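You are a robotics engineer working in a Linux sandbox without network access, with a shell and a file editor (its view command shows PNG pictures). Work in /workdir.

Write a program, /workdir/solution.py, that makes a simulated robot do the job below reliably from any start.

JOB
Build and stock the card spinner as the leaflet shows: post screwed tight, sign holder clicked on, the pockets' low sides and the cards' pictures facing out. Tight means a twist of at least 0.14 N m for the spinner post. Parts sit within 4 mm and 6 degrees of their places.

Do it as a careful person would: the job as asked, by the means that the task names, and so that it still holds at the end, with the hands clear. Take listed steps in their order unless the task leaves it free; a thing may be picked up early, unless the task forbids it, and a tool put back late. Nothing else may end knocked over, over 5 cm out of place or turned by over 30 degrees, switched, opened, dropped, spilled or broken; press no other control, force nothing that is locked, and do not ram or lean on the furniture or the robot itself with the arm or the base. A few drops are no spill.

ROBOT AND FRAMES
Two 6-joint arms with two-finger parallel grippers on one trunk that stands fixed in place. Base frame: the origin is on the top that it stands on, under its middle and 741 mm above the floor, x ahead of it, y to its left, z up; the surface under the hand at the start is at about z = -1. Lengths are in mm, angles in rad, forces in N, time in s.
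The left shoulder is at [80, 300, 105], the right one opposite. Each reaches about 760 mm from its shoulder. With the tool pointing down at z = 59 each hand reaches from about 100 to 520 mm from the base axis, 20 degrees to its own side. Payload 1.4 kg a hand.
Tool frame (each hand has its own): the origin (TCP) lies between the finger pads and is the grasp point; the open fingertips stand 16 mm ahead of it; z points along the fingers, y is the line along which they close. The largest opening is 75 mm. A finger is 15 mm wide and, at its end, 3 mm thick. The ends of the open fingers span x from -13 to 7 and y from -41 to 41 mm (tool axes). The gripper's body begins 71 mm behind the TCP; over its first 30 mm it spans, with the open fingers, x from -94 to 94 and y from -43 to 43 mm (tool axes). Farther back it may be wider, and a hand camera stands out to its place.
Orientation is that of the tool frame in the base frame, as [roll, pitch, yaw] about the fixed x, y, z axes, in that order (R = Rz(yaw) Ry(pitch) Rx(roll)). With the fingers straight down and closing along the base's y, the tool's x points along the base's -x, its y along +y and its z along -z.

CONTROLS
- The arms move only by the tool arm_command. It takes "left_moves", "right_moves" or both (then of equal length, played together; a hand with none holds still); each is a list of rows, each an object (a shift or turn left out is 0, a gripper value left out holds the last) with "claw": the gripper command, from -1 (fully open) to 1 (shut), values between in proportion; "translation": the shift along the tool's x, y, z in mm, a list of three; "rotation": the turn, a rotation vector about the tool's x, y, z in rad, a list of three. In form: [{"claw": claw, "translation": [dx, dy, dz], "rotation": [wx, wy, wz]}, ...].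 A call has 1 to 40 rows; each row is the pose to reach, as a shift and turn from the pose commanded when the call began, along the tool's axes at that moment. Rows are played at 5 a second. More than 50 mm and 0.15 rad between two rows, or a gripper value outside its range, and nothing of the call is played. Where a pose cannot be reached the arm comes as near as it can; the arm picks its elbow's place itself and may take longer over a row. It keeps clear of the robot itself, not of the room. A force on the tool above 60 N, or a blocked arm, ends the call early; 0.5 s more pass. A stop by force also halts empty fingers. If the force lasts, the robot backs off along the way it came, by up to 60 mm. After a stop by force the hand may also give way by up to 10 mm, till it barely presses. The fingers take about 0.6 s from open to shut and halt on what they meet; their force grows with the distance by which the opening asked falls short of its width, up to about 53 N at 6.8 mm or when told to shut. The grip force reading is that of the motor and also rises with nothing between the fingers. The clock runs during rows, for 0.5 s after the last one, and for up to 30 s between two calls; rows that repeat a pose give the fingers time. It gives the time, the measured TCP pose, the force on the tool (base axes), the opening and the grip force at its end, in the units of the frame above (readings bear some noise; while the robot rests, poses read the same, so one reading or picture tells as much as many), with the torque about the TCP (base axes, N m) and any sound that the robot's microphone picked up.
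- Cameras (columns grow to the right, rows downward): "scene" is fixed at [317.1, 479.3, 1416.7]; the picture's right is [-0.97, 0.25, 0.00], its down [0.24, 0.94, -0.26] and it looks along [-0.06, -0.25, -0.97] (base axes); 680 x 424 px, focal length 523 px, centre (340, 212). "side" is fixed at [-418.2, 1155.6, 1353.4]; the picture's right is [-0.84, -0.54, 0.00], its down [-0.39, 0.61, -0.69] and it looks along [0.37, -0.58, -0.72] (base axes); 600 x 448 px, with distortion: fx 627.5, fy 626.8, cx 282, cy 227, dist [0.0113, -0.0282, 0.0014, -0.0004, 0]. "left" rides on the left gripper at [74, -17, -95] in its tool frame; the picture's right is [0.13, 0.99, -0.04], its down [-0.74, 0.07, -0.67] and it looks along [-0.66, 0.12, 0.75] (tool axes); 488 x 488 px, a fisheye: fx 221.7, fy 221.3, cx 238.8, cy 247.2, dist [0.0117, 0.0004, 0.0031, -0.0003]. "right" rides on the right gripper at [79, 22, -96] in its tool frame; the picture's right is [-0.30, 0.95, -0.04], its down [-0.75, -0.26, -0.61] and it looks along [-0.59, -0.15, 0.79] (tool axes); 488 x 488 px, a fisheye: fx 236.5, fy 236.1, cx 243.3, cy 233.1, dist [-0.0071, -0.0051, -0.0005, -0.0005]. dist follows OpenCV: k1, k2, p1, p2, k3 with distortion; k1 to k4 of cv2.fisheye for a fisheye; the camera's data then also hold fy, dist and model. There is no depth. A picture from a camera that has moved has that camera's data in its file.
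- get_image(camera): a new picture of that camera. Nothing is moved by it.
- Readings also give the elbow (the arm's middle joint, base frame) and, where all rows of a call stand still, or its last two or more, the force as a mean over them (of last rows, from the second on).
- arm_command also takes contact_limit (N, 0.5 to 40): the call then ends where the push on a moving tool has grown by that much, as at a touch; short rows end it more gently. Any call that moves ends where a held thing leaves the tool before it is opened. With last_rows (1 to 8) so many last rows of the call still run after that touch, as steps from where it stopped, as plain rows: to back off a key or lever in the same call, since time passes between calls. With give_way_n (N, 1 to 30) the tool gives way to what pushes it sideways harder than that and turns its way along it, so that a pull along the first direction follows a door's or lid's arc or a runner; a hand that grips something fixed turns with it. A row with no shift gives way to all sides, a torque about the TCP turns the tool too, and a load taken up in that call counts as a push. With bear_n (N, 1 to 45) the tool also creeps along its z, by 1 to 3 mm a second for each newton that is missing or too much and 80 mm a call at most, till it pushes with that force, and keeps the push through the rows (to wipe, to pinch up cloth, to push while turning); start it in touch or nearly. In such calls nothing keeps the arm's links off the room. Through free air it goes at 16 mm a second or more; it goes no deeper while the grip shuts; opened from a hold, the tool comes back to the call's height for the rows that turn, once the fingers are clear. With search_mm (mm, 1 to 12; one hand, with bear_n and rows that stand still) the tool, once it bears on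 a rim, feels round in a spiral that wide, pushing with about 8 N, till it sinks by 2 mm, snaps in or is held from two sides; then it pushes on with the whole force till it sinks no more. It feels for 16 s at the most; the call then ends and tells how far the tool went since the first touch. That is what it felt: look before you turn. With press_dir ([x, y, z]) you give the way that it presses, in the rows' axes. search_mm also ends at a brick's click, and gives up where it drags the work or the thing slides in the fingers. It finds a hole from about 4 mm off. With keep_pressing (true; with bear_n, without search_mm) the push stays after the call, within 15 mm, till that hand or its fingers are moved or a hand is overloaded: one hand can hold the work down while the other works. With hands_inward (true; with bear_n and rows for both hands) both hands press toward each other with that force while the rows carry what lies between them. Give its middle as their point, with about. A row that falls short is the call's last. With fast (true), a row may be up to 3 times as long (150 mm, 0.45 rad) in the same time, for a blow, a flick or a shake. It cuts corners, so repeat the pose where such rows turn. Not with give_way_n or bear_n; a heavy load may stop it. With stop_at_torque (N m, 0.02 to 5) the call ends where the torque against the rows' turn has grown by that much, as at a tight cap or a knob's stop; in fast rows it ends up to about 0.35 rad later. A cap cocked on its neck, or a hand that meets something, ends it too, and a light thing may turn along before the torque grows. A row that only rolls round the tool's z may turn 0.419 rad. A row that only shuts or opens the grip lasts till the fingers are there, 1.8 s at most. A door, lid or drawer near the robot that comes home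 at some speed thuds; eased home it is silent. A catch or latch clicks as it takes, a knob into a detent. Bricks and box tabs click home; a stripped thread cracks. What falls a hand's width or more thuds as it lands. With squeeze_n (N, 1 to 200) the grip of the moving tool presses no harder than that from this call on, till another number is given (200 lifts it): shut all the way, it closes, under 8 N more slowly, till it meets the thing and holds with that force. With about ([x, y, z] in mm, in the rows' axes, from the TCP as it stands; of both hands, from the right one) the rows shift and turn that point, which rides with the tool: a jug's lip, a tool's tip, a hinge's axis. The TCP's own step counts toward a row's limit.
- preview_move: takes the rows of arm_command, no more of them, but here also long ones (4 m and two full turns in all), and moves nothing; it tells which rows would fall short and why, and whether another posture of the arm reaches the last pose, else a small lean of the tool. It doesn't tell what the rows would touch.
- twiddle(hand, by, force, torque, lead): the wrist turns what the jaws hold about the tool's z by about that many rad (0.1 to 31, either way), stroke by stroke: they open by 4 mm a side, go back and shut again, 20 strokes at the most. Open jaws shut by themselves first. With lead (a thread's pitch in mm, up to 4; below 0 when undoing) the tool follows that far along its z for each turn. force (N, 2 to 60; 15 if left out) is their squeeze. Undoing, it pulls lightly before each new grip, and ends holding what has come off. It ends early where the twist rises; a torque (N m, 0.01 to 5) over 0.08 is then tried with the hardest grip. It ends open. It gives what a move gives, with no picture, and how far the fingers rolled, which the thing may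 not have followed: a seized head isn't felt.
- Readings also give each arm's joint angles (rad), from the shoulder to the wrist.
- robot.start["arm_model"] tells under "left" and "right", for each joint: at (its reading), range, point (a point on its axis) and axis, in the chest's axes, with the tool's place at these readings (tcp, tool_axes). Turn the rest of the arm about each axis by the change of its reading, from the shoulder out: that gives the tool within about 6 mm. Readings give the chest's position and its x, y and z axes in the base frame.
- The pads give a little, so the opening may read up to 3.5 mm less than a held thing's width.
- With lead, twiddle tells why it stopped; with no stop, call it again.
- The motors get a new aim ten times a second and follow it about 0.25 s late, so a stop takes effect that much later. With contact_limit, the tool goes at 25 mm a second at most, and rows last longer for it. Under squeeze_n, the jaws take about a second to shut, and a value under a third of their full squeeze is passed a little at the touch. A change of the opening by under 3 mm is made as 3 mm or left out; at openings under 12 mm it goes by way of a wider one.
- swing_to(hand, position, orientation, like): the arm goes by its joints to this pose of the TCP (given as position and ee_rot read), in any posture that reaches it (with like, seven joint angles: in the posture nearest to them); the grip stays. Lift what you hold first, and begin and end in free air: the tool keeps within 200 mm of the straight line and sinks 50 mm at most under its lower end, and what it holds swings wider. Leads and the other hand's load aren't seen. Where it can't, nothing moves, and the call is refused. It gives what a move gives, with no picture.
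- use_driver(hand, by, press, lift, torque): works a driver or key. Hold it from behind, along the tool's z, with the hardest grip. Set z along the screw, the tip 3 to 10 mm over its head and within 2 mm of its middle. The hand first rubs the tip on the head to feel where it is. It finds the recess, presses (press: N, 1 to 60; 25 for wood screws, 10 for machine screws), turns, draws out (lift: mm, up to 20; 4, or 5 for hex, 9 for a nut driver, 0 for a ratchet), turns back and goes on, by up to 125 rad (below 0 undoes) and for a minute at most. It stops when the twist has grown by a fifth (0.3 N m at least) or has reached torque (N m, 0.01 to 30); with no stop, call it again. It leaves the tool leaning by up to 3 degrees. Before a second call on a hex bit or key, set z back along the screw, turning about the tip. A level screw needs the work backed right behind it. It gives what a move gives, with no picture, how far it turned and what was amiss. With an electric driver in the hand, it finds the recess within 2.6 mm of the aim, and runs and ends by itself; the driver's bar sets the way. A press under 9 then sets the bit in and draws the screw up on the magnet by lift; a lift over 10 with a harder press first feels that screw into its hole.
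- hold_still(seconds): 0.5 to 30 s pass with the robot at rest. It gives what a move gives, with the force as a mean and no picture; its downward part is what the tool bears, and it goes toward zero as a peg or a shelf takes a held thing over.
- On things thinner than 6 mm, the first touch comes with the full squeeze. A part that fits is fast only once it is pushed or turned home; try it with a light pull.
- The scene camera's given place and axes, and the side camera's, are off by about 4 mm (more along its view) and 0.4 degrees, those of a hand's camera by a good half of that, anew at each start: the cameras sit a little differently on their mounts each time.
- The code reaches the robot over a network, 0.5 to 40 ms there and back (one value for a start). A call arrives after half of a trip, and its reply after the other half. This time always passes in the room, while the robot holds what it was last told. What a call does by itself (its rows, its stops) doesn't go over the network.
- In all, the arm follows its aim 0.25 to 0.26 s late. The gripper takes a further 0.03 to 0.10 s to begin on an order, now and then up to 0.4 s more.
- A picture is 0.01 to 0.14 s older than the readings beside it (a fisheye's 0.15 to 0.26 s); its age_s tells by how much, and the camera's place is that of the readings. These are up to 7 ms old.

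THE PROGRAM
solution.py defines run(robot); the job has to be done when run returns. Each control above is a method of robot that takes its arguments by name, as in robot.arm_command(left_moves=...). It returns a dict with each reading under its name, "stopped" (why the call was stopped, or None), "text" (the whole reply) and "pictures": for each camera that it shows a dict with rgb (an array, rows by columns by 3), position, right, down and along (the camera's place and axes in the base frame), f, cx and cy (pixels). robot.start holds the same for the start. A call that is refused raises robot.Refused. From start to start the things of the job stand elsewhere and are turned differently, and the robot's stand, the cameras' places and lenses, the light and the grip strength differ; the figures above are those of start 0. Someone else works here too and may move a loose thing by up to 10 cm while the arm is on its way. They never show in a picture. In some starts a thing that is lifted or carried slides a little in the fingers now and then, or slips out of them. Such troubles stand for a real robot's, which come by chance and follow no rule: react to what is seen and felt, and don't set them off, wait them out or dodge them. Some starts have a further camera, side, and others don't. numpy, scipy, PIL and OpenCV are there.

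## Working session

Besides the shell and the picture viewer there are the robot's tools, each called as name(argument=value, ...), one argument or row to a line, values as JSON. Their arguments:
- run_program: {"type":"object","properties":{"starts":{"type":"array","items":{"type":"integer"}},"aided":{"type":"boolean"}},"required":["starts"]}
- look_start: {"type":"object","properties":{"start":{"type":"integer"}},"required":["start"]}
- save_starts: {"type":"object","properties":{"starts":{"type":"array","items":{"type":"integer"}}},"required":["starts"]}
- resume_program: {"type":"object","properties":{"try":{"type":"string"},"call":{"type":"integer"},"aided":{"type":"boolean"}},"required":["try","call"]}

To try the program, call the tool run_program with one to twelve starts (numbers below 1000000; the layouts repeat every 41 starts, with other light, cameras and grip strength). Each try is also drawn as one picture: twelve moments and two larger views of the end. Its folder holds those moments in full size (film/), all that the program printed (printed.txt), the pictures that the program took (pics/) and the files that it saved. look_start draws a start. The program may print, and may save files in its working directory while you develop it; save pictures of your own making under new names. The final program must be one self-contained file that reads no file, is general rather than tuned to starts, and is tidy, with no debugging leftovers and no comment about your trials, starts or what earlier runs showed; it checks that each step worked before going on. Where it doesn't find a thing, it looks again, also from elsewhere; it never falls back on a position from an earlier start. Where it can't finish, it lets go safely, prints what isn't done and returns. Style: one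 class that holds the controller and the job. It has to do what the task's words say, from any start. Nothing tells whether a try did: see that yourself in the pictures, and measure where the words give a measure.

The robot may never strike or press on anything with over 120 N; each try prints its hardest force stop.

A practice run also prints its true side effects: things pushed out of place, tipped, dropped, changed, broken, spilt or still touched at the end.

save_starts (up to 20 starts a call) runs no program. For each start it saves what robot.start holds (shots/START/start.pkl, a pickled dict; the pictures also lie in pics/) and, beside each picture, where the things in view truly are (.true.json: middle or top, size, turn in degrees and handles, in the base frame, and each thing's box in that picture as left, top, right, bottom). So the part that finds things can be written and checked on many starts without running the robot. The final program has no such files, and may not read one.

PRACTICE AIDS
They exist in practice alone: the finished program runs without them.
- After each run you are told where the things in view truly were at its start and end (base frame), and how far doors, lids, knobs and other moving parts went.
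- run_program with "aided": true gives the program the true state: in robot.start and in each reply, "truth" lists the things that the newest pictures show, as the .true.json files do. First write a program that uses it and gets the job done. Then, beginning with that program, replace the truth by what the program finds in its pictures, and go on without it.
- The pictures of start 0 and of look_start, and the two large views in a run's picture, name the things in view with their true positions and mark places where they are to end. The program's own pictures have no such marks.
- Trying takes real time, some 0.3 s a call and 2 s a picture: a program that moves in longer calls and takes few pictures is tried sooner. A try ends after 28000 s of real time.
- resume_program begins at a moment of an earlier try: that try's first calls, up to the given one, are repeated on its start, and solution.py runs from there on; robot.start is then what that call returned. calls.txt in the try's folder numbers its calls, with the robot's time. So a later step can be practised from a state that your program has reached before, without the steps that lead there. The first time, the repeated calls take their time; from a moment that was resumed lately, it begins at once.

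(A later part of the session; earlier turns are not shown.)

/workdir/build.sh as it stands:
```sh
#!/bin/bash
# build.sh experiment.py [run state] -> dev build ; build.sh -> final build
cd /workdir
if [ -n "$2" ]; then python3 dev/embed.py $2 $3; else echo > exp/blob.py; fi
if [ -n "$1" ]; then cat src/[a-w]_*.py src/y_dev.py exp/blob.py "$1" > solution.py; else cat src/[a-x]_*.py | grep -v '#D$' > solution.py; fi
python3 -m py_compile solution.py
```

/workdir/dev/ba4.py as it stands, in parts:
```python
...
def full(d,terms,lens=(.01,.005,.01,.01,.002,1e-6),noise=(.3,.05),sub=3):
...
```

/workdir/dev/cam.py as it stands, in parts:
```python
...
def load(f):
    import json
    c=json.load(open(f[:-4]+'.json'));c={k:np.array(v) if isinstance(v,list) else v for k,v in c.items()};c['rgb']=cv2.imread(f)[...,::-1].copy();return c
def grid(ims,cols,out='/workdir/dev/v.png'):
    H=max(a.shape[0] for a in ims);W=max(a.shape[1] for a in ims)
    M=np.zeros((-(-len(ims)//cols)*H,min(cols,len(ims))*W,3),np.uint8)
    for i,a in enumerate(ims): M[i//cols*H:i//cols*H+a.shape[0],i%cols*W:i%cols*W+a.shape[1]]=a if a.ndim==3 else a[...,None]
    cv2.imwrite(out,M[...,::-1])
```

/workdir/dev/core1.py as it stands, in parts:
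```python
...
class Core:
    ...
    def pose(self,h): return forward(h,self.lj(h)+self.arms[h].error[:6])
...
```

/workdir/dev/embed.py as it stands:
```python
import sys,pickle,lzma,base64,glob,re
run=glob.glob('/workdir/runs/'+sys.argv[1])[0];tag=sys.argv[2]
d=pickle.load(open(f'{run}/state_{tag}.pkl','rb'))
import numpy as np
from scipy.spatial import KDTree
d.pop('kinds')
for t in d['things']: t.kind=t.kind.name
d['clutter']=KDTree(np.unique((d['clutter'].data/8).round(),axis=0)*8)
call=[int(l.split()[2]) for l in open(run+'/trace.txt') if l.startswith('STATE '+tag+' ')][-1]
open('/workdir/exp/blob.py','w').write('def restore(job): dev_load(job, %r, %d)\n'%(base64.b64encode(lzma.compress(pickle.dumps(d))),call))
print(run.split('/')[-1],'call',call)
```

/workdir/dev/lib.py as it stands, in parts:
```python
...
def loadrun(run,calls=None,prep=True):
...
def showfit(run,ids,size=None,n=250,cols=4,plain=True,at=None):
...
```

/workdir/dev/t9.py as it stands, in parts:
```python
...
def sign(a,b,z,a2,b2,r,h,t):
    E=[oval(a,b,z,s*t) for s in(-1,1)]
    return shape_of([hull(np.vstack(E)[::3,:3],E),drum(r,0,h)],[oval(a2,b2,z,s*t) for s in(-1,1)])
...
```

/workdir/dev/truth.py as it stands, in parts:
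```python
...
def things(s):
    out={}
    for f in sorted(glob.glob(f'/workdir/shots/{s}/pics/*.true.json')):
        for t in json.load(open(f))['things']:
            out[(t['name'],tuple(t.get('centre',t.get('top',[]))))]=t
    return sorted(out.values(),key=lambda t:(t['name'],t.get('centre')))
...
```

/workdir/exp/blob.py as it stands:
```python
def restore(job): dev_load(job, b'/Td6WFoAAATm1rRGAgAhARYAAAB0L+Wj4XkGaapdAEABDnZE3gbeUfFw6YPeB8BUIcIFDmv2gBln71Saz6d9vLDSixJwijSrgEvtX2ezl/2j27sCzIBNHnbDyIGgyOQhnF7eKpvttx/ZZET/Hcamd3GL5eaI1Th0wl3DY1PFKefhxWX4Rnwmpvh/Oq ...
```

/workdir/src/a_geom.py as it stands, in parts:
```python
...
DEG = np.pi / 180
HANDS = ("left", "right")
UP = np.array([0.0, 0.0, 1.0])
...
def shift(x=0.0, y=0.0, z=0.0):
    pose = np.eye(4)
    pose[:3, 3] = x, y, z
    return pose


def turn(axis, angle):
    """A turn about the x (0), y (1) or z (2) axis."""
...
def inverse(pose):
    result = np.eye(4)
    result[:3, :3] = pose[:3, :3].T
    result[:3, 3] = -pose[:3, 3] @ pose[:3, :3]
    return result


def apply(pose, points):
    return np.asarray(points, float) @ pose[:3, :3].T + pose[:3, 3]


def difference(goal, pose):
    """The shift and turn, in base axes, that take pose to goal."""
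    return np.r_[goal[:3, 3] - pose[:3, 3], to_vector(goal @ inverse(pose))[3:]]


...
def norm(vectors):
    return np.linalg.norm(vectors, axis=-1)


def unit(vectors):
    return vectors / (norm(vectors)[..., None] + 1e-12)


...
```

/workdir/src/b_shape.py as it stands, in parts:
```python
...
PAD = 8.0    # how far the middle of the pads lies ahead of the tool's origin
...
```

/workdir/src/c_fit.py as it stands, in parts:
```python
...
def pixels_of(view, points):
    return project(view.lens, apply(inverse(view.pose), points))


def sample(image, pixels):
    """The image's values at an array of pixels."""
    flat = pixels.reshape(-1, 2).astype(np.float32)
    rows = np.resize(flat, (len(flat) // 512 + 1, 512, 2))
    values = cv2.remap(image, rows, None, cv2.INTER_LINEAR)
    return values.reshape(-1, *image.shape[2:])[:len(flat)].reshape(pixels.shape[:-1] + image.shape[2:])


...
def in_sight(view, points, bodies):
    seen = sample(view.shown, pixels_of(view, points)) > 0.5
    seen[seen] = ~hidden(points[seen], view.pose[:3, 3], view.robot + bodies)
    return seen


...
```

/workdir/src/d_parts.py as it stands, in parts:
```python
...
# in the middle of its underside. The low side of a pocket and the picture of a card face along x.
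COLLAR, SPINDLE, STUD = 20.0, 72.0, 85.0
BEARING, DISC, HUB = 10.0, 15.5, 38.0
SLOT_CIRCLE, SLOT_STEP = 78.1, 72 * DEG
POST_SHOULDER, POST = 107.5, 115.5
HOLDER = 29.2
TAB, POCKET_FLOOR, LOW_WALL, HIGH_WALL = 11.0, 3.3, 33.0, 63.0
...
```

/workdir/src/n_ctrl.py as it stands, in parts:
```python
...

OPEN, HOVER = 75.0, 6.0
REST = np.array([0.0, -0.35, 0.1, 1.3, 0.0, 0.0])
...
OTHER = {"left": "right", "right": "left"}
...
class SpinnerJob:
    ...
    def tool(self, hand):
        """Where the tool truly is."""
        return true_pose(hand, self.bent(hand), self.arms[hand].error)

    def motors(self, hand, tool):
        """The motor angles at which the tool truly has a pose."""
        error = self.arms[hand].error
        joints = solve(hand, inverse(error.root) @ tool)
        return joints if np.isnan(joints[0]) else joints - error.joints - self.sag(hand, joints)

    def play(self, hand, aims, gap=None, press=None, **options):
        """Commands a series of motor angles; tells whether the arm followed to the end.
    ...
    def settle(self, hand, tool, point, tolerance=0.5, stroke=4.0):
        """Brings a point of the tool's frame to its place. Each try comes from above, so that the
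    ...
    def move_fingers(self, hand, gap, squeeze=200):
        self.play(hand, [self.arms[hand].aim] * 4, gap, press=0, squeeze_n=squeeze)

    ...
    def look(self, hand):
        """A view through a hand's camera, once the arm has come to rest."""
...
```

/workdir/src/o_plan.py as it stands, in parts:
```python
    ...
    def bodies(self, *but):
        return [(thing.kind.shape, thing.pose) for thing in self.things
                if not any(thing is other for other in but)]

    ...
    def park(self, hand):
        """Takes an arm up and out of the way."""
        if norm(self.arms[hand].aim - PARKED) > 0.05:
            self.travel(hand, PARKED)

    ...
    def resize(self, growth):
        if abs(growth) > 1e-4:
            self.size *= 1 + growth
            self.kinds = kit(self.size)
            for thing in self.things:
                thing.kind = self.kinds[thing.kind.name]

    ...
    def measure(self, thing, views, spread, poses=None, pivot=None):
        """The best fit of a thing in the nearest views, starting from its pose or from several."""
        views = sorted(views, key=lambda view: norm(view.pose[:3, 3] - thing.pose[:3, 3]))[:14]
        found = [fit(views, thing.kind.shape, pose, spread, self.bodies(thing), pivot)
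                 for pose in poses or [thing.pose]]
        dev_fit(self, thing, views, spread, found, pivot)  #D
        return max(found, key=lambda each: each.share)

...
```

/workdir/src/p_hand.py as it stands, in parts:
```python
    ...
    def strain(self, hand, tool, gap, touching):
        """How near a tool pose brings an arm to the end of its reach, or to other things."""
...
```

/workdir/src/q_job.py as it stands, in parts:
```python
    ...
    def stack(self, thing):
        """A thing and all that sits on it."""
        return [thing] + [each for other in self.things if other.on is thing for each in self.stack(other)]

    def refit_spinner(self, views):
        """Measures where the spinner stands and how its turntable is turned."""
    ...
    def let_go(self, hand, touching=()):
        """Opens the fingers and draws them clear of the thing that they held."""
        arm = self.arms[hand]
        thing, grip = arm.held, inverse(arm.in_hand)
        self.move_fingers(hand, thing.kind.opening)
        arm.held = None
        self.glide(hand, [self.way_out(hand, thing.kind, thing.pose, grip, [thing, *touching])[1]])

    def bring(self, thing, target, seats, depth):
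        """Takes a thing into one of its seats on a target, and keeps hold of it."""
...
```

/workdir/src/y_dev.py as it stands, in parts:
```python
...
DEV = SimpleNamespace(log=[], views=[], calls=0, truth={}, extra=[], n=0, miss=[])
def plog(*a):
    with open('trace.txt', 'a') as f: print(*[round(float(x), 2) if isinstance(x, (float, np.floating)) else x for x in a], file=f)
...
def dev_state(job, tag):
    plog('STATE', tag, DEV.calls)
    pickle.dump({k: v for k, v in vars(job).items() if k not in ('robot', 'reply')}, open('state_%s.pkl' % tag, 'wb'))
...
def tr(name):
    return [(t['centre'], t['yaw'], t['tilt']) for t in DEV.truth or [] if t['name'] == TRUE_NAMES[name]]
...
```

```bash
cd /workdir; cat > src/r_steps.py <<'E'

    # ------------------------------------------------------------------------ the post

    def arc(self, hand, grip):
        """The longest clockwise run of grips, around the post's axis, that a hand can go through."""
        grips = [turn(2, angle * DEG) @ grip for angle in range(0, -360, -6)]
        axis = shift(*self.post.pose[:3, 3])
        free = [self.strain(hand, axis @ each, self.post.kind.opening, [self.post]) < 4 for each in grips]
        runs = itertools.groupby(zip(free * 2, grips * 2), key=lambda pair: pair[0])
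        run = max(([each for _, each in pairs] for reached, pairs in runs if reached), key=len, default=[])
        return run[max(0, len(run) // 2 - 15):][:31]

    def screw_on(self, hand):
        """Turns the held post on its stud, stroke by stroke, till the twist shows that it is tight.
        Where the foot turns along before that, the hand presses it down harder."""
        arm, post, press, strokes = self.arms[hand], self.post, 4.0, []
        arc = self.arc(hand, shift(z=THREAD / 2) @ inverse(arm.in_hand))
        first = int(np.argmin([norm(difference(grip, self.tool(hand))[3:]) for grip in arc]))
        for _ in range(450 // len(arc)):
            tools = [shift(*post.pose[:3, 3]) @ grip for grip in arc]
            aims = [self.motors(hand, shift(*arm.bias) @ tool) for tool in tools]
            friction = np.median(strokes[1:], 0) if strokes[1:] else np.full(len(arc), np.inf)
            twists, firm = np.zeros(len(arc)), 0
            for end in range(first // 3 * 3 + 3, len(arc), 3):
                self.play(hand, aims[max(first, end - 2):end + 1], press=press)
                twists[end] = self.reply[hand + "_torque"][2]
                firm = firm + 1 if twists[end] - friction[end] > TIGHT else 0
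                if firm == 2:
                    break
            strokes.append(twists)
            plog('TWIST', press, twists[3::3])  #D
            self.play(hand, [arm.aim], press=0)
            self.move_fingers(hand, post.kind.opening)
            before, views = self.turntable.pose, [self.look(each) for each in HANDS]
            self.refit_spinner(views)
            standing = self.measure(post, views, [0.5, 0.5, 3, 0, 0, 0, 0]).change[2]
            plog('STANDING', standing, tr('post'), tr('foot'))  #D
            if firm == 2 and standing < THREAD / 2:
                return
            if norm(difference(self.turntable.pose, before)[3:]) > 0.15:
                press = min(press + 6, 16)
            self.play(hand, aims[end::-1], press=0)
            self.settle(hand, shift(*post.pose[:3, 3]) @ arc[0], PAD * UP, 1.6)
            self.move_fingers(hand, 0)
            first = 0
        raise RuntimeError("the post does not get tight")
E
sed -i 's/^POST_SHOULDER, POST = 107.5, 115.5/POST_SHOULDER, POST, THREAD = 107.5, 115.5, 5.4/' src/d_parts.py
sed -i 's/^OPEN, HOVER = 75.0, 6.0/OPEN, HOVER = 75.0, 6.0\nTIGHT = 0.24    # N m: well above the twist that is asked, for the reading is rough/' src/n_ctrl.py
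cat > exp/e7.py <<'E'
def experiment(job):
    restore(job); hand = 'left'
    job.screw_on(hand)
    job.let_go(hand, job.stack(job.foot))
    for h in (hand, OTHER[hand]): job.park(h)
    dev_state(job, 'post')
E
./build.sh exp/e7.py 018_start0 placed
```

```text
018_start0 call 253
```

resume_program(
  try="018_start0",
  call=253,
  aided=true,
)

```text
start 0: the program ran to its end; ended at 706 s after 240 calls; force stops 0; side effects: none; picture: runs/023_start0/film.png
truly, at the start (base frame, mm): thrust bearing middle [223.0, 329.0, 13.0], turned -27.0 degrees; spinner turntable middle [300.0, 475.0, 27.0], turned 118.0 degrees; oval sign middle [396.0, 327.0, 40.0], turned 86.0 degrees; card pocket middle [241.0, -55.0, 42.0], turned 90.0 degrees; sleeved greeting middle [245.0, -168.0, 75.0], turned -90.0 degrees; card pocket middle [287.0, -55.0, 42.0], turned 90.0 degrees; sleeved greeting middle [291.0, -168.0, 75.0], turned -90.0 degrees; card pocket middle [334.0, -55.0, 42.0], turned 90.0 degrees; sleeved greeting middle [338.0, -168.0, 75.0], turned -90.0 degrees; card pocket middle [380.0, -55.0, 42.0], turned 89.0 degrees; sleeved greeting middle [384.0, -168.0, 75.0], turned -90.0 degrees; card pocket middle [427.0, -55.0, 42.0], turned 90.0 degrees; sleeved greeting middle [431.0, -168.0, 75.0], turned -90.0 degrees; spinner post middle [331.0, 315.0, 66.0], turned 41.0 degrees; sign holder middle [279.0, 331.0, 22.0], turned 70.0 degrees; spinner foot middle [379.0, 178.0, 42.0], turned -99.0 degrees
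truly, at the end (base frame, mm): spinner turntable middle [379.0, 173.0, 48.0], turned -156.0 degrees; oval sign middle [395.0, 326.0, 40.0], turned 86.0 degrees; card pocket middle [241.0, -55.0, 42.0], turned 90.0 degrees; sleeved greeting middle [245.0, -168.0, 75.0], turned -90.0 degrees; card pocket middle [287.0, -55.0, 42.0], turned 90.0 degrees; sleeved greeting middle [291.0, -168.0, 75.0], turned -90.0 degrees; card pocket middle [334.0, -55.0, 42.0], turned 90.0 degrees; sleeved greeting middle [338.0, -168.0, 75.0], turned -90.0 degrees; card pocket middle [380.0, -55.0, 42.0], turned 89.0 degrees; sleeved greeting middle [384.0, -168.0, 75.0], turned -90.0 degrees; card pocket middle [427.0, -55.0, 42.0], turned 90.0 degrees; sleeved greeting middle [431.0, -168.0, 75.0], turned -90.0 degrees; spinner post middle [379.0, 173.0, 130.0], turned 53.0 degrees; sign holder middle [278.0, 331.0, 22.0], turned 70.0 degrees; tea towel middle [317.0, -440.0, 20.0], its own corners [[330.0, -567.0, 0.0], [369.0, -425.0, 1.0], [284.0, -351.0, 0.0], [228.0, -516.0, 0.0]], 22% lying open; turntable board middle [301.0, 437.0, 11.0], turned -88.0 degrees
```

```bash
cd /workdir; grep "TWIST\|STANDING\|STATE\|Error" runs/023_start0/trace.txt | sed 's/np.float64//g; s/\.0,/,/g' | tr -d "()[]',"| cut -c1-170
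```

```text
TWIST 4.0 0.   0.   0.   0.07 0.07 0.06 0.04
STANDING 6.47 379 178 135.0 -46 0 379 178 42.0 -98 0
TWIST 4.0 0.09 0.13 0.01 0.05 0.03 0.07 0.06
STANDING 6.52 379 178 135.0 -169 0 379 178 42.0 -98 0
TWIST 4.0 0.05 0.01 0.06 0.09 0.04 0.03 0.06
STANDING 6.26 379 178 135.0 67 0 379 178 42.0 -98 0
TWIST 4.0 0.12 0.14 0.1  0.08 0.04 0.03 0.05
STANDING 5.56 379 178 134.0 -57 0 379 178 42.0 -99 0
TWIST 4.0 0.07 0.1  0.13 0.07 0.12 0.1  0.11
STANDING 5.12 379 178 134.0 178 0 379 178 42.0 -99 0
TWIST 4.0 0.12 0.12 0.12 0.09 0.07 0.07 0.12
STANDING 4.87 379 178 134.0 53 0 379 178 42.0 -99 0
TWIST 4.0 0.03 0.08 0.05 0.06 0.1  0.06 0.04
STANDING 4.56 379 178 133.0 -71 0 379 178 42.0 -99 0
TWIST 4.0 0.02 0.08 0.11 0.11 0.09 0.08 0.07
STANDING 4.39 378 178 133.0 164 0 378 178 42.0 -99 0
TWIST 4.0 0.07 0.03 0.07 0.08 0.11 0.03 0.02
STANDING 3.71 378 178 132.0 41 0 378 178 42.0 -99 0
TWIST 4.0 0.04 0.05 0.05 0.06 0.06 0.01 0.06
STANDING 3.35 378 178 132.0 -82 0 378 178 42.0 -99 0
TWIST 4.0 0.03 0.12 0.12 0.12 0.12 0.08 0.09
STANDING 2.93 378 178 132.0 153 0 378 178 42.0 -99 0
TWIST 4.0 0.11 0.07 0.09 0.09 0.04 0.03 0.07
STANDING 2.74 378 178 131.0 29 0 378 178 42.0 -99 0
TWIST 4.0 0.06 0.08 0.02 0.08 0.03 0.12 0.09
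STANDING 2.49 378 178 131.0 -96 0 378 178 42.0 -99 0
TWIST 4.0 0.05 0.06 0.07 0.1  0.06 0.1  0.09
STANDING 1.74 378 179 131.0 139 0 378 179 42.0 -99 0
TWIST 4.0 0.07 0.11 0.29 0.42 0.32 0.   0.  
STANDING 1.58 379 173 130.0 53 0 379 173 42.0 -122 0
STATE post 493
```

```bash
cd /workdir; sed -i 's/COLLAR, SPINDLE, STUD = 20.0, 72.0, 85.0/COLLAR, SPINDLE, STUD = 20.0, 73.0, 85.0/' src/d_parts.py
cat > exp/e9.py <<'E'
def experiment(job):
    restore(job); z = job.size
    job.robot.get_image(camera='scene'); plog(*{t['name']: t for t in DEV.truth if 'rack' in t['name'] or 'pocket' in t['name'] or 'greet' in t['name']}.values())
    seats = [turn(2, i * SLOT_STEP) @ shift(z * SLOT_CIRCLE, 0, z * DISC) for i in range(5)]
    hand = job.bring(job.pockets[0], job.turntable, seats, z * TAB)
    [job.look(h) for h in HANDS]; plog(tr('pocket'), tr('turntable'))
    job.let_go(hand, job.stack(job.foot)); [job.look(h) for h in HANDS]; plog(tr('pocket'), tr('turntable'))
    for h in (hand, OTHER[hand]): job.park(h)
    dev_state(job, 'p1')
E
./build.sh exp/e9.py 023_start0 post
```

```text
023_start0 call 493
```

resume_program(
  try="023_start0",
  call=493,
  aided=true,
)

```text
start 0: the program ran to its end; ended at 756 s after 37 calls; force stops 0; side effects: none; picture: runs/024_start0/film.png
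truly, at the start (base frame, mm): thrust bearing middle [223.0, 329.0, 13.0], turned -27.0 degrees; spinner turntable middle [300.0, 475.0, 27.0], turned 118.0 degrees; oval sign middle [396.0, 327.0, 40.0], turned 86.0 degrees; card pocket middle [241.0, -55.0, 42.0], turned 90.0 degrees; sleeved greeting middle [245.0, -168.0, 75.0], turned -90.0 degrees; card pocket middle [287.0, -55.0, 42.0], turned 90.0 degrees; sleeved greeting middle [291.0, -168.0, 75.0], turned -90.0 degrees; card pocket middle [334.0, -55.0, 42.0], turned 90.0 degrees; sleeved greeting middle [338.0, -168.0, 75.0], turned -90.0 degrees; card pocket middle [380.0, -55.0, 42.0], turned 89.0 degrees; sleeved greeting middle [384.0, -168.0, 75.0], turned -90.0 degrees; card pocket middle [427.0, -55.0, 42.0], turned 90.0 degrees; sleeved greeting middle [431.0, -168.0, 75.0], turned -90.0 degrees; spinner post middle [331.0, 315.0, 66.0], turned 41.0 degrees; sign holder middle [279.0, 331.0, 22.0], turned 70.0 degrees; spinner foot middle [379.0, 178.0, 42.0], turned -99.0 degrees
truly, at the end (base frame, mm): spinner turntable middle [379.0, 173.0, 48.0], turned -156.0 degrees; oval sign middle [395.0, 326.0, 40.0], turned 86.0 degrees; card pocket middle [347.0, 244.0, 71.0], turned -156.0 degrees; sleeved greeting middle [245.0, -168.0, 75.0], turned -90.0 degrees; card pocket middle [287.0, -55.0, 42.0], turned 90.0 degrees; sleeved greeting middle [291.0, -168.0, 75.0], turned -90.0 degrees; card pocket middle [334.0, -55.0, 42.0], turned 90.0 degrees; sleeved greeting middle [338.0, -168.0, 75.0], turned -90.0 degrees; card pocket middle [380.0, -55.0, 42.0], turned 89.0 degrees; sleeved greeting middle [384.0, -168.0, 75.0], turned -90.0 degrees; card pocket middle [427.0, -55.0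, 42.0], turned 90.0 degrees; sleeved greeting middle [431.0, -168.0, 75.0], turned -90.0 degrees; spinner post middle [379.0, 173.0, 130.0], turned 53.0 degrees; sign holder middle [278.0, 331.0, 22.0], turned 70.0 degrees; tea towel middle [317.0, -440.0, 20.0], its own corners [[330.0, -567.0, 0.0], [369.0, -425.0, 1.0], [284.0, -351.0, 0.0], [228.0, -516.0, 0.0]], 22% lying open; turntable board middle [301.0, 437.0, 11.0], turned -88.0 degrees
```

```bash
cd /workdir; cat > dev/tt <<'E'
#!/bin/bash
# tt run [grep pattern] : compact trace
grep -E "${2:-.}" runs/$1*/trace.txt | sed -E 's/np.float64//g; s/\.0([, ])/\1/g; s/ +/ /g; s/^runs.[0-9]*_start//; s/.trace.txt//' | tr -d "()[]'," | sed -E 's/ +/ /g' | cut -c1-${3:-170}
E
chmod +x dev/tt; head -1 runs/024_start0/trace.txt; dev/tt 024 | tail -n +2
```

```text
{'name': 'card pocket', 'centre': [427.0, -55.0, 42.0], 'size': [97.0, 13.0, 74.0], 'yaw': 90.0, 'tilt': 0, 'foot_top_z': [5.0, 79.0]} {'name': 'sleeved greeting', 'centre': [431.0, -168.0, 75.0], 'size': [87.0, 3.0, 119.0], 'yaw': -90.0, 'tilt': 4, 'foot_top_z': [16.0, 135.0]}
PLAN pocket 0.42 left
route left 1 -1.02 0.24 0.06 0.95 -0.21 0.54
 495 l follow<travel 15 236. -38.4 105.8 lag 0.8 -0. 1.3 F -1 2 -2 Tz -0.05 gap 19.8 0 t 709.8
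fit 0 pocket 497 share 0.35 169 d 0.4 -1.2 0.1 -0. 0. 0. err -1.6 -4.3 -4.1 yaw -1 tilt 0.0/0
 settle -1.1 -0.4 -0.6 bias 0. 0. 0.
 499 l glide<take_hold 6 234.1 -56. 74.8 lag -1.4 -0.3 2.4 F 1 1 0 Tz -0.01 gap 19.8 0.1 t 713.9
 settle 0.8 -0.4 -2. 0.7 0.4 0.8 0.5 0.8 -1. 0.5 0.4 0.3 bias 1.6 0.5 -2.1
 504 l move_fingers<take_hold 4 233.5 -55.8 66.4 lag -2.4 0. 0.1 F 0 0 1 Tz 0.01 gap 3 53 t 721.1
 505 l glide<pick 7 233.2 -54.8 86.7 lag -3.2 0.8 -4.5 F 0 0 -2 Tz 0.01 gap 3 53.1 t 723.0
route left 3 -0.26 -0.05 0.34 1. 0.27 -0.61
 506 l follow<travel 33 341.8 232.4 118. lag -2.7 -2.4 2. F -2 0 -1 Tz 0.04 gap 3 53.1 t 730.8
spinner 0.66 0.66 0.66 0.43 0.45 0.41 0.42
 moved 0.63 0.03 -0.43 -0. 0. 0.01 464 err -1.1 -3.5 -4.8 yaw -0 tilt 0.0/0
fit 1 turntable 508 share 0.72 351 d -0. 0. -0. 0. -0. 0. err -1.1 -3.5 -4.9 yaw -0 tilt 0.0/0
fit 2 pocket 508 share 0.59 107 d -0.3 0.6 -0.4 0.4 -0.5 -0. err 1.2 -2.3 -4.9 yaw 0 tilt 0.4/1
 settle 0.5 3.1 -2.1 0.2 -1.6 0.8 -0.4 -1.7 -0.5 -0.1 -1.5 0.3 0.2 -1.2 -1. 1. -0.6 1.2 bias 1.1 -1.5 -1.6
spinner 0.65 0.65 0.65 0.44 0.44 0.42 0.43
 moved 0.12 -0.1 0.02 -0. 0. 0.05 447 err -0.9 -3.6 -4.8 yaw -0 tilt 0.0/0
fit 3 turntable 517 share 0.7 330 d -0.1 0. 0. 0. 0. -0. err -1. -3.6 -4.8 yaw -0 tilt 0.0/0
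fit 4 pocket 517 share 0.61 106 d -0.3 -0.1 0.1 0.1 0. -0.1 err 0.8 -2.8 -5.2 yaw -0 tilt 0.1/0
 518 l glide<lower 6 346.1 234.9 97.9 lag -0.3 1. 1.5 F 0 0 1 Tz -0.02 gap 3 53.3 t 745.2
 sunk -0.06 -1.04 4.01 aim 4.05
 519 l glide<lower 4 346. 234.9 93. lag -0.5 1. 3.6 F 0 1 3 Tz -0.04 gap 3 53.1 t 746.5
 sunk -0.03 -1.02 -0.87 aim -3
346 244 70.0 -156 1 287 -55 42.0 90 0 334 -55 42.0 90 0 380 -55 42.0 89 0 427 -55 42.0 90 0 378 173 48.0 -156 1
 524 l move_fingers<let_go 4 345.4 234.8 90.7 lag -1.1 1.1 1.3 F 0 0 -1 Tz 0.05 gap 20 0.1 t 749.9
 525 l glide<let_go 7 345.4 233.3 128. lag -1.1 -0.5 -2.9 F 0 0 0 Tz -0.05 gap 20 0.1 t 751.8
347 244 71.0 -156 0 287 -55 42.0 90 0 334 -55 42.0 90 0 380 -55 42.0 89 0 427 -55 42.0 90 0 379 173 48.0 -156 0
route left 1 0. -0.55 -0.05 1.4 0. 0. 
 530 l follow<travel 8 242.9 296.2 321.8 lag -0.1 0.2 -1.1 F 0 -1 -3 Tz 0.09 gap 20 0 t 756.0
STATE p1 530
```

```bash
cd /workdir/dev; rm -f v.png; cat > t.py <<'E'
from lib import *
showfit('024*',[0,4],130,380,4)
E
python3 t.py; ls v.png
```

```text
v.png
```

View /workdir/dev/v.png

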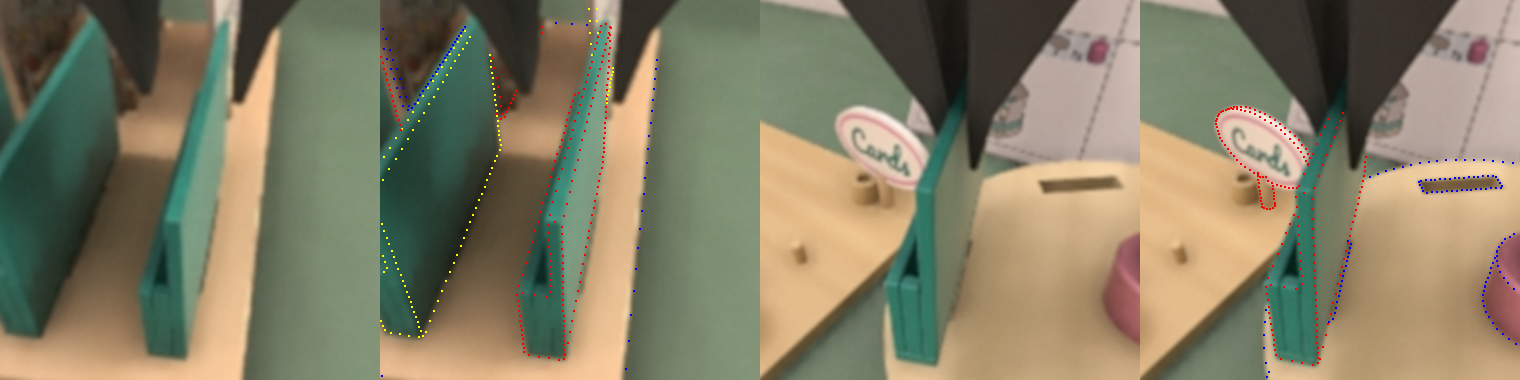

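```bash
cd /workdir/dev; cat truth.py | head -20; cat world.py; cat t2.py; ls ../runs | tr '\n' ' '
```

```text
import json,glob,pickle,sys
def things(s):
    out={}
    for f in sorted(glob.glob(f'/workdir/shots/{s}/pics/*.true.json')):
        for t in json.load(open(f))['things']:
            out[(t['name'],tuple(t.get('centre',t.get('top',[]))))]=t
    return sorted(out.values(),key=lambda t:(t['name'],t.get('centre')))
def start(s): return pickle.load(open(f'/workdir/shots/{s}/start.pkl','rb'))
if __name__=='__main__':
    for s in map(int,sys.argv[1:]):
        d=start(s)
        print('==',s,list(d['pictures']),d['pictures']['scene']['position'],d['pictures']['scene']['rgb'].shape,d['pictures']['scene']['f'])
        for t in things(s): print('  ',t['name'],t['centre'],t['size'],t['yaw'],t['tilt'],t['foot_top_z'])
from lib import *
from truth import things,start
NAMES={'spinner foot':'foot','thrust bearing':'bearing','spinner turntable':'turntable','spinner post':'post','sign holder':'holder','oval sign':'sign','card pocket':'pocket','sleeved greeting':'card'}
def trueworld(s):
    job=SpinnerJob(SimpleNamespace(start=start(s)));T=things(s)
    if s+41<60:
        T2=things(s+41);dz=np.median([a['centre'][2]-b['centre'][2] for a in T for b in T2 if a['name']==b['name'] and a['name'] in NAMES])
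        for t in T2:
            if t['name'] in NAMES and not any(u['name']==t['name'] and (norm(np.subtract(u['centre'],t['centre'])[:2])<25 or t['name'] not in('card pocket','sleeved greeting')) for u in T): t['centre'][2]+=dz;T.append(t)
    c=[t for t in T if t['name']=='sleeved greeting'];tt=[t for t in T if t['name']=='spinner turntable']
    size=max(c[0]['size'])/120.5*1.01 if c else max(tt[0]['size'])/201
    job.resize(size/job.size-1);job.pockets=[];job.cards=[]
    for t in T:
        n=NAMES.get(t['name'])
        if not n: continue
        k=job.kinds[n];pose=upright(t['centre'],(t['yaw']-90)*DEG)@shift(*-k.shape.middle);th=job.add(n,pose)
        if n in('pocket','card'): getattr(job,n+'s').append(th)
        else: setattr(job,n,th)
    for h in HANDS: job.arms[h].mount=inverse(job.arms[h].read)@camera_pose(job.reply['pictures'][h]);job.arms[h].aim=job.arms[h].joints=PARKED
    if not hasattr(job,'foot'): job.foot=job.add('foot',upright(pickle.load(open('/workdir/dev/feet.pkl','rb'))[s]))
    job.floor=job.foot.pose[2,3];job.rack=SimpleNamespace(pose=job.cards[0].pose@turn(2,np.pi));job.mark_bounds(np.array([[3000,0,100.]]))
    return job
from world import *
def show(p):
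    if not np.isfinite(p.cost): return '   ----   '
    g=p.grip;pitch=np.arctan2(-g[2,0],-g[2,2])/DEG
    return '%s%3d %3.1f  '%(p.hand[0],round(pitch),p.cost)+('@%d '%apply(g,PAD*UP)[1] if abs(apply(g,PAD*UP)[1])>3 else '')
for s in range(int(sys.argv[1]),41,2):
    job=trueworld(s)
    if not job: print(s,'no');continue
    z=job.size;F=upright(job.foot.pose[:3,3]);out='%2d '%s;al=np.arange(0,360,15)*DEG
    def step(n,h,rise,touch):
        global out
        if not hasattr(job,n): setattr(job,n,job.add(n,F@shift(z=z*h)));out+='    ?     ';return
        th=getattr(job,n);G=[F@shift(z=z*h)@turn(2,a) for a in al];p=job.plan(th,G,z*rise+7,touch);out+=show(p);th.pose=G[0]
    t=time.time()
    step('bearing',20,65,[job.foot]);step('turntable',30,55,[job.foot,job.bearing]);step('post',72,13,[job.foot,job.turntable])
    out+='| '
    for L,dz,rise,n in((job.pockets,0,TAB,'pocket'),(job.cards,3.3,LOW_WALL,'card')):
        S=[job.turntable.pose@turn(2,a)@shift(z*SLOT_CIRCLE,0,z*DISC+dz) for a in np.arange(30)*12*DEG]
        P=[]
        while L:
            p,i=min(((job.plan(L[i],S,z*rise+7,[]),i) for i in {0,len(L)-1}),key=lambda o:o[0].cost);P.append(p);L.pop(i).pose=shift(3000)
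        out+=''.join(p.hand[0] if p.cost<99 else '-' for p in P)+' '+show(max(P,key=lambda p:p.cost))
        out+='| '
    for f in S[::6]: job.add('card',f)
    step('holder',179.5,8,[job.post]);step('sign',194,15,[job.holder])
    print(out,flush=True)
002_start1 005_start38 006_start0 006_start41 006_start82 007_start10 007_start19 007_start22 007_start26 007_start4 008_start25 008_start4 009_start0 009_start1 009_start10 009_start15 009_start17 009_start34 009_start36 009_start6 010_start0 011_start0 011_start17 011_start4 012_start0 013_start0 014_start0 014_start17 014_start4 015_start0 015_start17 015_start4 016_start0 017_start0 018_start0 019_start0 020_start0 021_start0 022_start0 023_start0 024_start0 
```

```bash
cd /workdir/dev; cat > t.py <<'E'
from truth import *
import numpy as np
o=''
for s in range(60):
    T=things(s);c=[t for t in T if 'greet' in t['name']];p=[t for t in T if t['name']=='card pocket'];sg=[t for t in T if t['name']=='oval sign']
    o+='%2d c%s p%s s%s | '%(s,''.join('+' if t['yaw']>0 else '-' for t in c).ljust(5),''.join('+' if t['yaw']>0 else '-' for t in p).ljust(5),[t['tilt'] for t in sg])+('\n' if s%5==4 else '')
print(o)
E
python3 t.py; ls ../runs/015_start4/*.pkl ../runs/014_start17/*.pkl
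rm -f v.png; cat > t.py <<'E'
from lib import *
ims=[]
for run in ('015_start0','015_start4','015_start17'):
    S=pickle.load(open(f'../runs/{run}/state_survey.pkl','rb'));n=int([l for l in open(f'../runs/{run}/trace.txt') if l.startswith('STATE')][0].split()[2])
    d=loadrun(run,calls=(0,n));job=d['job'];vars(job).update({k:v for k,v in S.items() if k!='arms'});z=job.size
    for side in (1,-1):
      for c in job.cards:
        Y,Z=np.meshgrid(np.linspace(-42,42,42),np.linspace(118,60,30));P=apply(c.pose,z*np.dstack([0*Y+2*side,Y,Z]));best=None
        for v in d['views']:
            e=v.pose[:3,3]-P[15,21];q=side*(unit(e)@c.pose[:3,0])/norm(e)**2
            if q<=0: continue
            m=in_sight(v,P.reshape(-1,3),job.bodies(c)).reshape(Y.shape);q*=m.mean()
            if not best or q>best[0]: best=q,sample(v.rgb,pixels_of(v,P))*m[...,None]
        ims.append(cv2.resize(best[1].astype(np.uint8),(126,90)) if best else np.zeros((90,126,3),np.uint8))
grid(ims,10)
E
python3 t.py
```

```text
 0 c----- p+++++ s[0] |  1 c----- p+++++ s[0] |  2 c----- p+++++ s[0] |  3 c----- p+++++ s[0] |  4 c----- p+++++ s[0] | 
 5 c----- p+++++ s[0] |  6 c----- p+++++ s[0] |  7 c----- p+++++ s[0] |  8 c----- p+++-+ s[0] |  9 c----- p--+++ s[0] | 
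10 c----- p-++++ s[0] | 11 c----- p+-+-+ s[0] | 12 c----- p+++++ s[0] | 13 c----- p++-++ s[0] | 14 c----- p+++++ s[0] | 
15 c----- p++++- s[0] | 16 c----- p++++- s[0] | 17 c----- p+++++ s[0] | 18 c----- p-++++ s[0] | 19 c----- p++--+ s[0] | 
20 c----- p++++- s[0] | 21 c----- p+++++ s[0] | 22 c----- p++-++ s[0] | 23 c----- p+++++ s[0] | 24 c----- p++++- s[0] | 
25 c----- p+++++ s[0] | 26 c----- p+++++ s[0] | 27 c----- p+++++ s[0] | 28 c----- p++++- s[0] | 29 c----- p++-++ s[0] | 
30 c----- p+++++ s[0] | 31 c----- p+++++ s[0] | 32 c----- p+++++ s[0] | 33 c----- p+++++ s[0] | 34 c----- p+++++ s[0] | 
35 c----- p+++++ s[0] | 36 c----- p+++++ s[0] | 37 c----- p+++++ s[0] | 38 c----- p+++++ s[0] | 39 c----- p+++++ s[0] | 
40 c----- p++-++ s[0] | 41 c----- p+++++ s[0] | 42 c----- p+++++ s[0] | 43 c----- p+++++ s[0] | 44 c----- p+++++ s[0] | 
45 c----- p+++++ s[0] | 46 c----- p+++++ s[0] | 47 c----- p+++++ s[0] | 48 c----- p+++++ s[0] | 49 c----- p+++-+ s[0] | 
50 c----- p--+++ s[0] | 51 c----- p-++++ s[0] | 52 c----- p+-+-+ s[0] | 53 c----- p+++++ s[0] | 54 c----- p++-++ s[0] | 
55 c----- p+++++ s[0] | 56 c----- p++++- s[0] | 57 c----- p++++- s[0] | 58 c----- p+++++ s[0] | 59 c----- p-++++ s[0] | 

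../runs/014_start17/log.pkl
../runs/014_start17/state_survey.pkl
../runs/015_start4/log.pkl
../runs/015_start4/state_survey.pkl
```

View /workdir/dev/v.png

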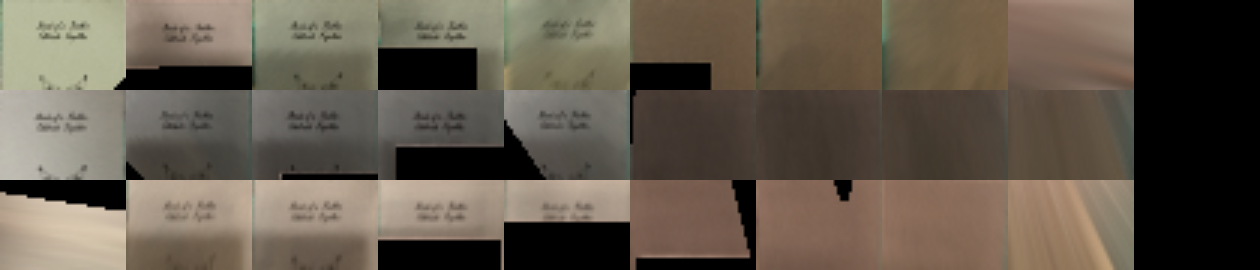

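```bash
cd /workdir/dev; cat >> ../src/c_fit.py <<'E'


def print_seen(view, patch, bodies):
    """How much of a flat patch (a grid of points) a view shows, and how dark its fine print is."""
    seen = in_sight(view, patch.reshape(-1, 3), bodies).reshape(patch.shape[:2])
    seen = cv2.erode(np.uint8(seen), np.ones((7, 7))) > 0
    marks = cv2.morphologyEx(sample(view.tones, pixels_of(view, patch)).mean(2), cv2.MORPH_BLACKHAT, np.ones((7, 1)))
    return seen.mean(), np.percentile(marks[seen], 90) if seen.any() else 0.0
E
cat > t.py <<'E'
from lib import *
R={1:[],-1:[]}
for run in ('015_start0','015_start4','015_start17'):
    S=pickle.load(open(f'../runs/{run}/state_survey.pkl','rb'));n=int([l for l in open(f'../runs/{run}/trace.txt') if l.startswith('STATE')][0].split()[2])
    d=loadrun(run,calls=(0,n));job=d['job'];vars(job).update({k:v for k,v in S.items() if k!='arms'});z=job.size
    for c in job.cards:
        Y,Z=np.meshgrid(np.linspace(-24,24,33),np.linspace(114,88,19));P=apply(c.pose,z*np.dstack([0*Y,Y,Z]));W=[]
        for v in d['views']:
            e=v.pose[:3,3]-P[9,16];co=unit(e)@c.pose[:3,0];m,s=print_seen(v,P,job.bodies(c))
            w=m**2*max(0,abs(co)-.15)*(300/norm(e))**2
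            if w>.03: R[int(np.sign(co))].append((norm(e),s));W.append(np.sign(co)*w*np.clip(np.log((s+1e-3)/.03),-1,1))
        print(run,np.array(W),round(sum(W),2))
for k in R: print(k,' '.join('%d:%.3f'%x for x in sorted(R[k])[::2]))
E
python3 t.py; sed -n 125,200p ../src/c_fit.py
```

```text
015_start0 [-0.02 -0.    0.6   0.04 -0.02  0.4   0.09  3.28  0.65  1.02  2.37] 8.39
015_start0 [-0.04 -0.08  1.08  0.71 -0.01 -0.02 -0.02  0.66  0.06  2.88  0.17  1.25  0.9   2.03] 9.58
015_start0 [-0.03 -0.02 -0.02 -0.05 -0.05 -0.01  1.92  0.67  0.26  0.48 -0.07  0.52  0.68  0.96  0.67  0.34  0.03] 6.29
015_start0 [-0.05 -0.05 -0.08 -0.09  0.03  1.75  0.58  0.28  0.47 -0.06  0.43  0.62 -0.04 -0.22  0.02  0.03] 3.62
015_start0 [-0.01 -0.09 -0.05 -0.07 -0.12  0.09  0.11  0.31  0.23  0.46  0.01 -0.05  0.25 -0.1  -0.07 -0.05  0.03  0.6 ] 1.48
015_start4 [0.16 0.   0.04 0.19 1.2  0.69 0.24 0.61] 3.14
015_start4 [-0.01 -0.04  1.24  0.78  0.13  0.96  0.5 ] 3.55
015_start4 [-0.03 -0.04 -0.02 -0.03  1.38  0.82  0.98 -0.03  0.24] 3.27
015_start4 [-0.02 -0.04 -0.18  0.02  0.06 -0.02  0.69  1.26  0.78  0.03  0.17  0.34  0.49] 3.58
015_start4 [-0.02 -0.06 -0.05 -0.22  0.08  0.09 -0.01  1.09  0.58  0.69  0.23  0.22  0.04  0.76] 3.41
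015_start17 [0.03 0.85] 0.88
015_start17 [1.4  0.63] 2.03
015_start17 [-0.03 -0.04  1.78  0.55] 2.26
015_start17 [-0.05 -0.05  0.04  0.15  1.6 ] 1.7
015_start17 [-0.07 -0.    0.68  0.04] 0.64
1 112:0.193 135:0.081 136:0.016 146:0.084 154:0.142 158:0.139 159:0.137 168:0.196 173:0.177 178:0.190 182:0.173 185:0.019 189:0.136 195:0.162 206:0.031 209:0.172 213:0.126 215:0.152 219:0.169 224:0.091 233:0.020 237:0.036 240:0.116 246:0.045 248:0.161 249:0.027 252:0.017 257:0.091 263:0.028 267:0.129 276:0.031 281:0.037 289:0.079 292:0.125 297:0.072 302:0.030 316:0.053 317:0.020 322:0.113 334:0.023 335:0.084 348:0.049 352:0.067 355:0.030 360:0.016 371:0.015 374:0.018 379:0.039 387:0.021 397:0.027 411:0.019 431:0.018 434:0.008 447:0.013 459:0.013 463:0.024 475:0.013 484:0.020 490:0.011 502:0.017 508:0.009 520:0.013 538:0.023 559:0.010 585:0.024
-1 161:0.010 171:0.007 184:0.010 203:0.006 215:0.011 240:0.008 469:0.007 486:0.002
    if colour == "pink":
        return ramp(red, 0.18, 0.3) * ramp(blue, 0.03, 0.12)
    if colour == "teal":
        return ramp(red, -0.32, -0.48)
    if colour == "brass":
        return ramp(blue, -0.35, -0.6) * ramp(red, 0.08, 0.22)
    grey = ramp(np.hypot(red, blue - 0.03), 0.15, 0.08)
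    grey = grey * ramp(light, 0.5, 0.85) if colour == "white" else grey
    return cv2.morphologyEx(grey, cv2.MORPH_CLOSE, np.ones((5, 5)))


def unhidden(view):
    """Where a view shows the room and not the robot."""
    if not hasattr(view, "room"):
        rows, columns = np.mgrid[2:view.shown.shape[0]:4, 2:view.shown.shape[1]:4]
        far = apply(view.pose, 900 * sight_lines(view.lens, np.c_[columns.ravel(), rows.ravel()]))
        free = np.float32(~hidden(far, view.pose[:3, 3], view.robot)).reshape(rows.shape)
        view.room = view.shown * cv2.resize(cv2.erode(free, np.ones((3, 3))), view.shown.shape[::-1])
    return view.room


def colour_agreement(views, colour, points):
    """How far the views agree that points have a colour."""
    votes, voters = 0.0, 0.4
    for view in views:
        pixels = pixels_of(view, points)
        weight = sample(unhidden(view), pixels) * np.minimum(400 / norm(points - view.pose[:3, 3]), 1) ** 2
        votes, voters = votes + weight * sample(colour_map(view, colour), pixels), voters + weight
    return np.float32(votes / voters)


def likely_poses(views, kind, bodies, centre, extent):
    """Poses where a kind's section has its colour and the space around has not, and how clearly."""
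    cell, section = 3.0, kind.section
    xs, ys = (np.arange(centre[i] - extent[i], centre[i] + extent[i], cell) for i in (0, 1))
    points = np.dstack(np.meshgrid(xs, ys, centre[2] + section.middle[2], indexing="ij"))
    agreement = colour_agreement(views, kind.colour, points) ** 2
    steps = cell * np.arange(-int(section.reach / cell) - 10, int(section.reach / cell) + 11)
    around = np.dstack(np.meshgrid(steps, steps, section.middle[2], indexing="ij"))

    def mean_over(region):
        return cv2.filter2D(agreement, -1, region / region.sum())

    responses = []
    for yaw in kind.yaws:
        local = apply(turn(2, -yaw), around)
        distance = distance_to(section, local)
        sides = [mean_over((abs(distance - 22) < 6) & (side * local[..., i] > 0))
                 for i in (0, 1) for side in (-1, 1)]
        responses.append(mean_over(distance < 2) - np.max(sides, 0) - 0.5 * np.mean(sides, 0))
    response, poses = np.max(responses, 0), []
    least = max(0.4 * response.max(), 0.03)
    while response.max() > least and len(poses) < 4:
        best = np.unravel_index(response.argmax(), response.shape)
        if all(distance_to(shape, apply(inverse(pose), points[best])) > 4 for shape, pose in bodies):
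            yaw = kind.yaws[np.argmax([each[best] for each in responses])]
            poses.append((upright(np.r_[points[best][:2], centre[2]], yaw), response[best]))
        response[norm(points - points[best]) < max(0.3 * section.reach, 20)] = 0
    return poses


def point_cloud(views, matches):
    """Places of the room that matched features agree on."""
    i, j, here, there = matches
    cameras = np.array([view.pose for view in views])
    a, b = (np.einsum("nij,nj->ni", cameras[k, :3, :3], ways) for k, ways in ((i, here), (j, there)))
    normal, between = np.cross(a, b), cameras[j, :3, 3] - cameras[i, :3, 3]
    depths = (np.cross(between, b) * normal).sum(1) / (norm(normal) ** 2 + 1e-9)
    good = (abs(sight_line_misses(cameras, matches)[0]) < 0.004) & (norm(normal) > 0.15) & (depths > 80)
    for index, view in enumerate(views):
        good[i == index] &= sample(unhidden(view), project(view.lens, here[i == index])) > 0.5
    points = (cameras[i, :3, 3] + depths[:, None] * a)[good]
    return points[KDTree(points).query(points, k=[4])[0][:, 0] < 8]


def print_seen(view, patch, bodies):
```

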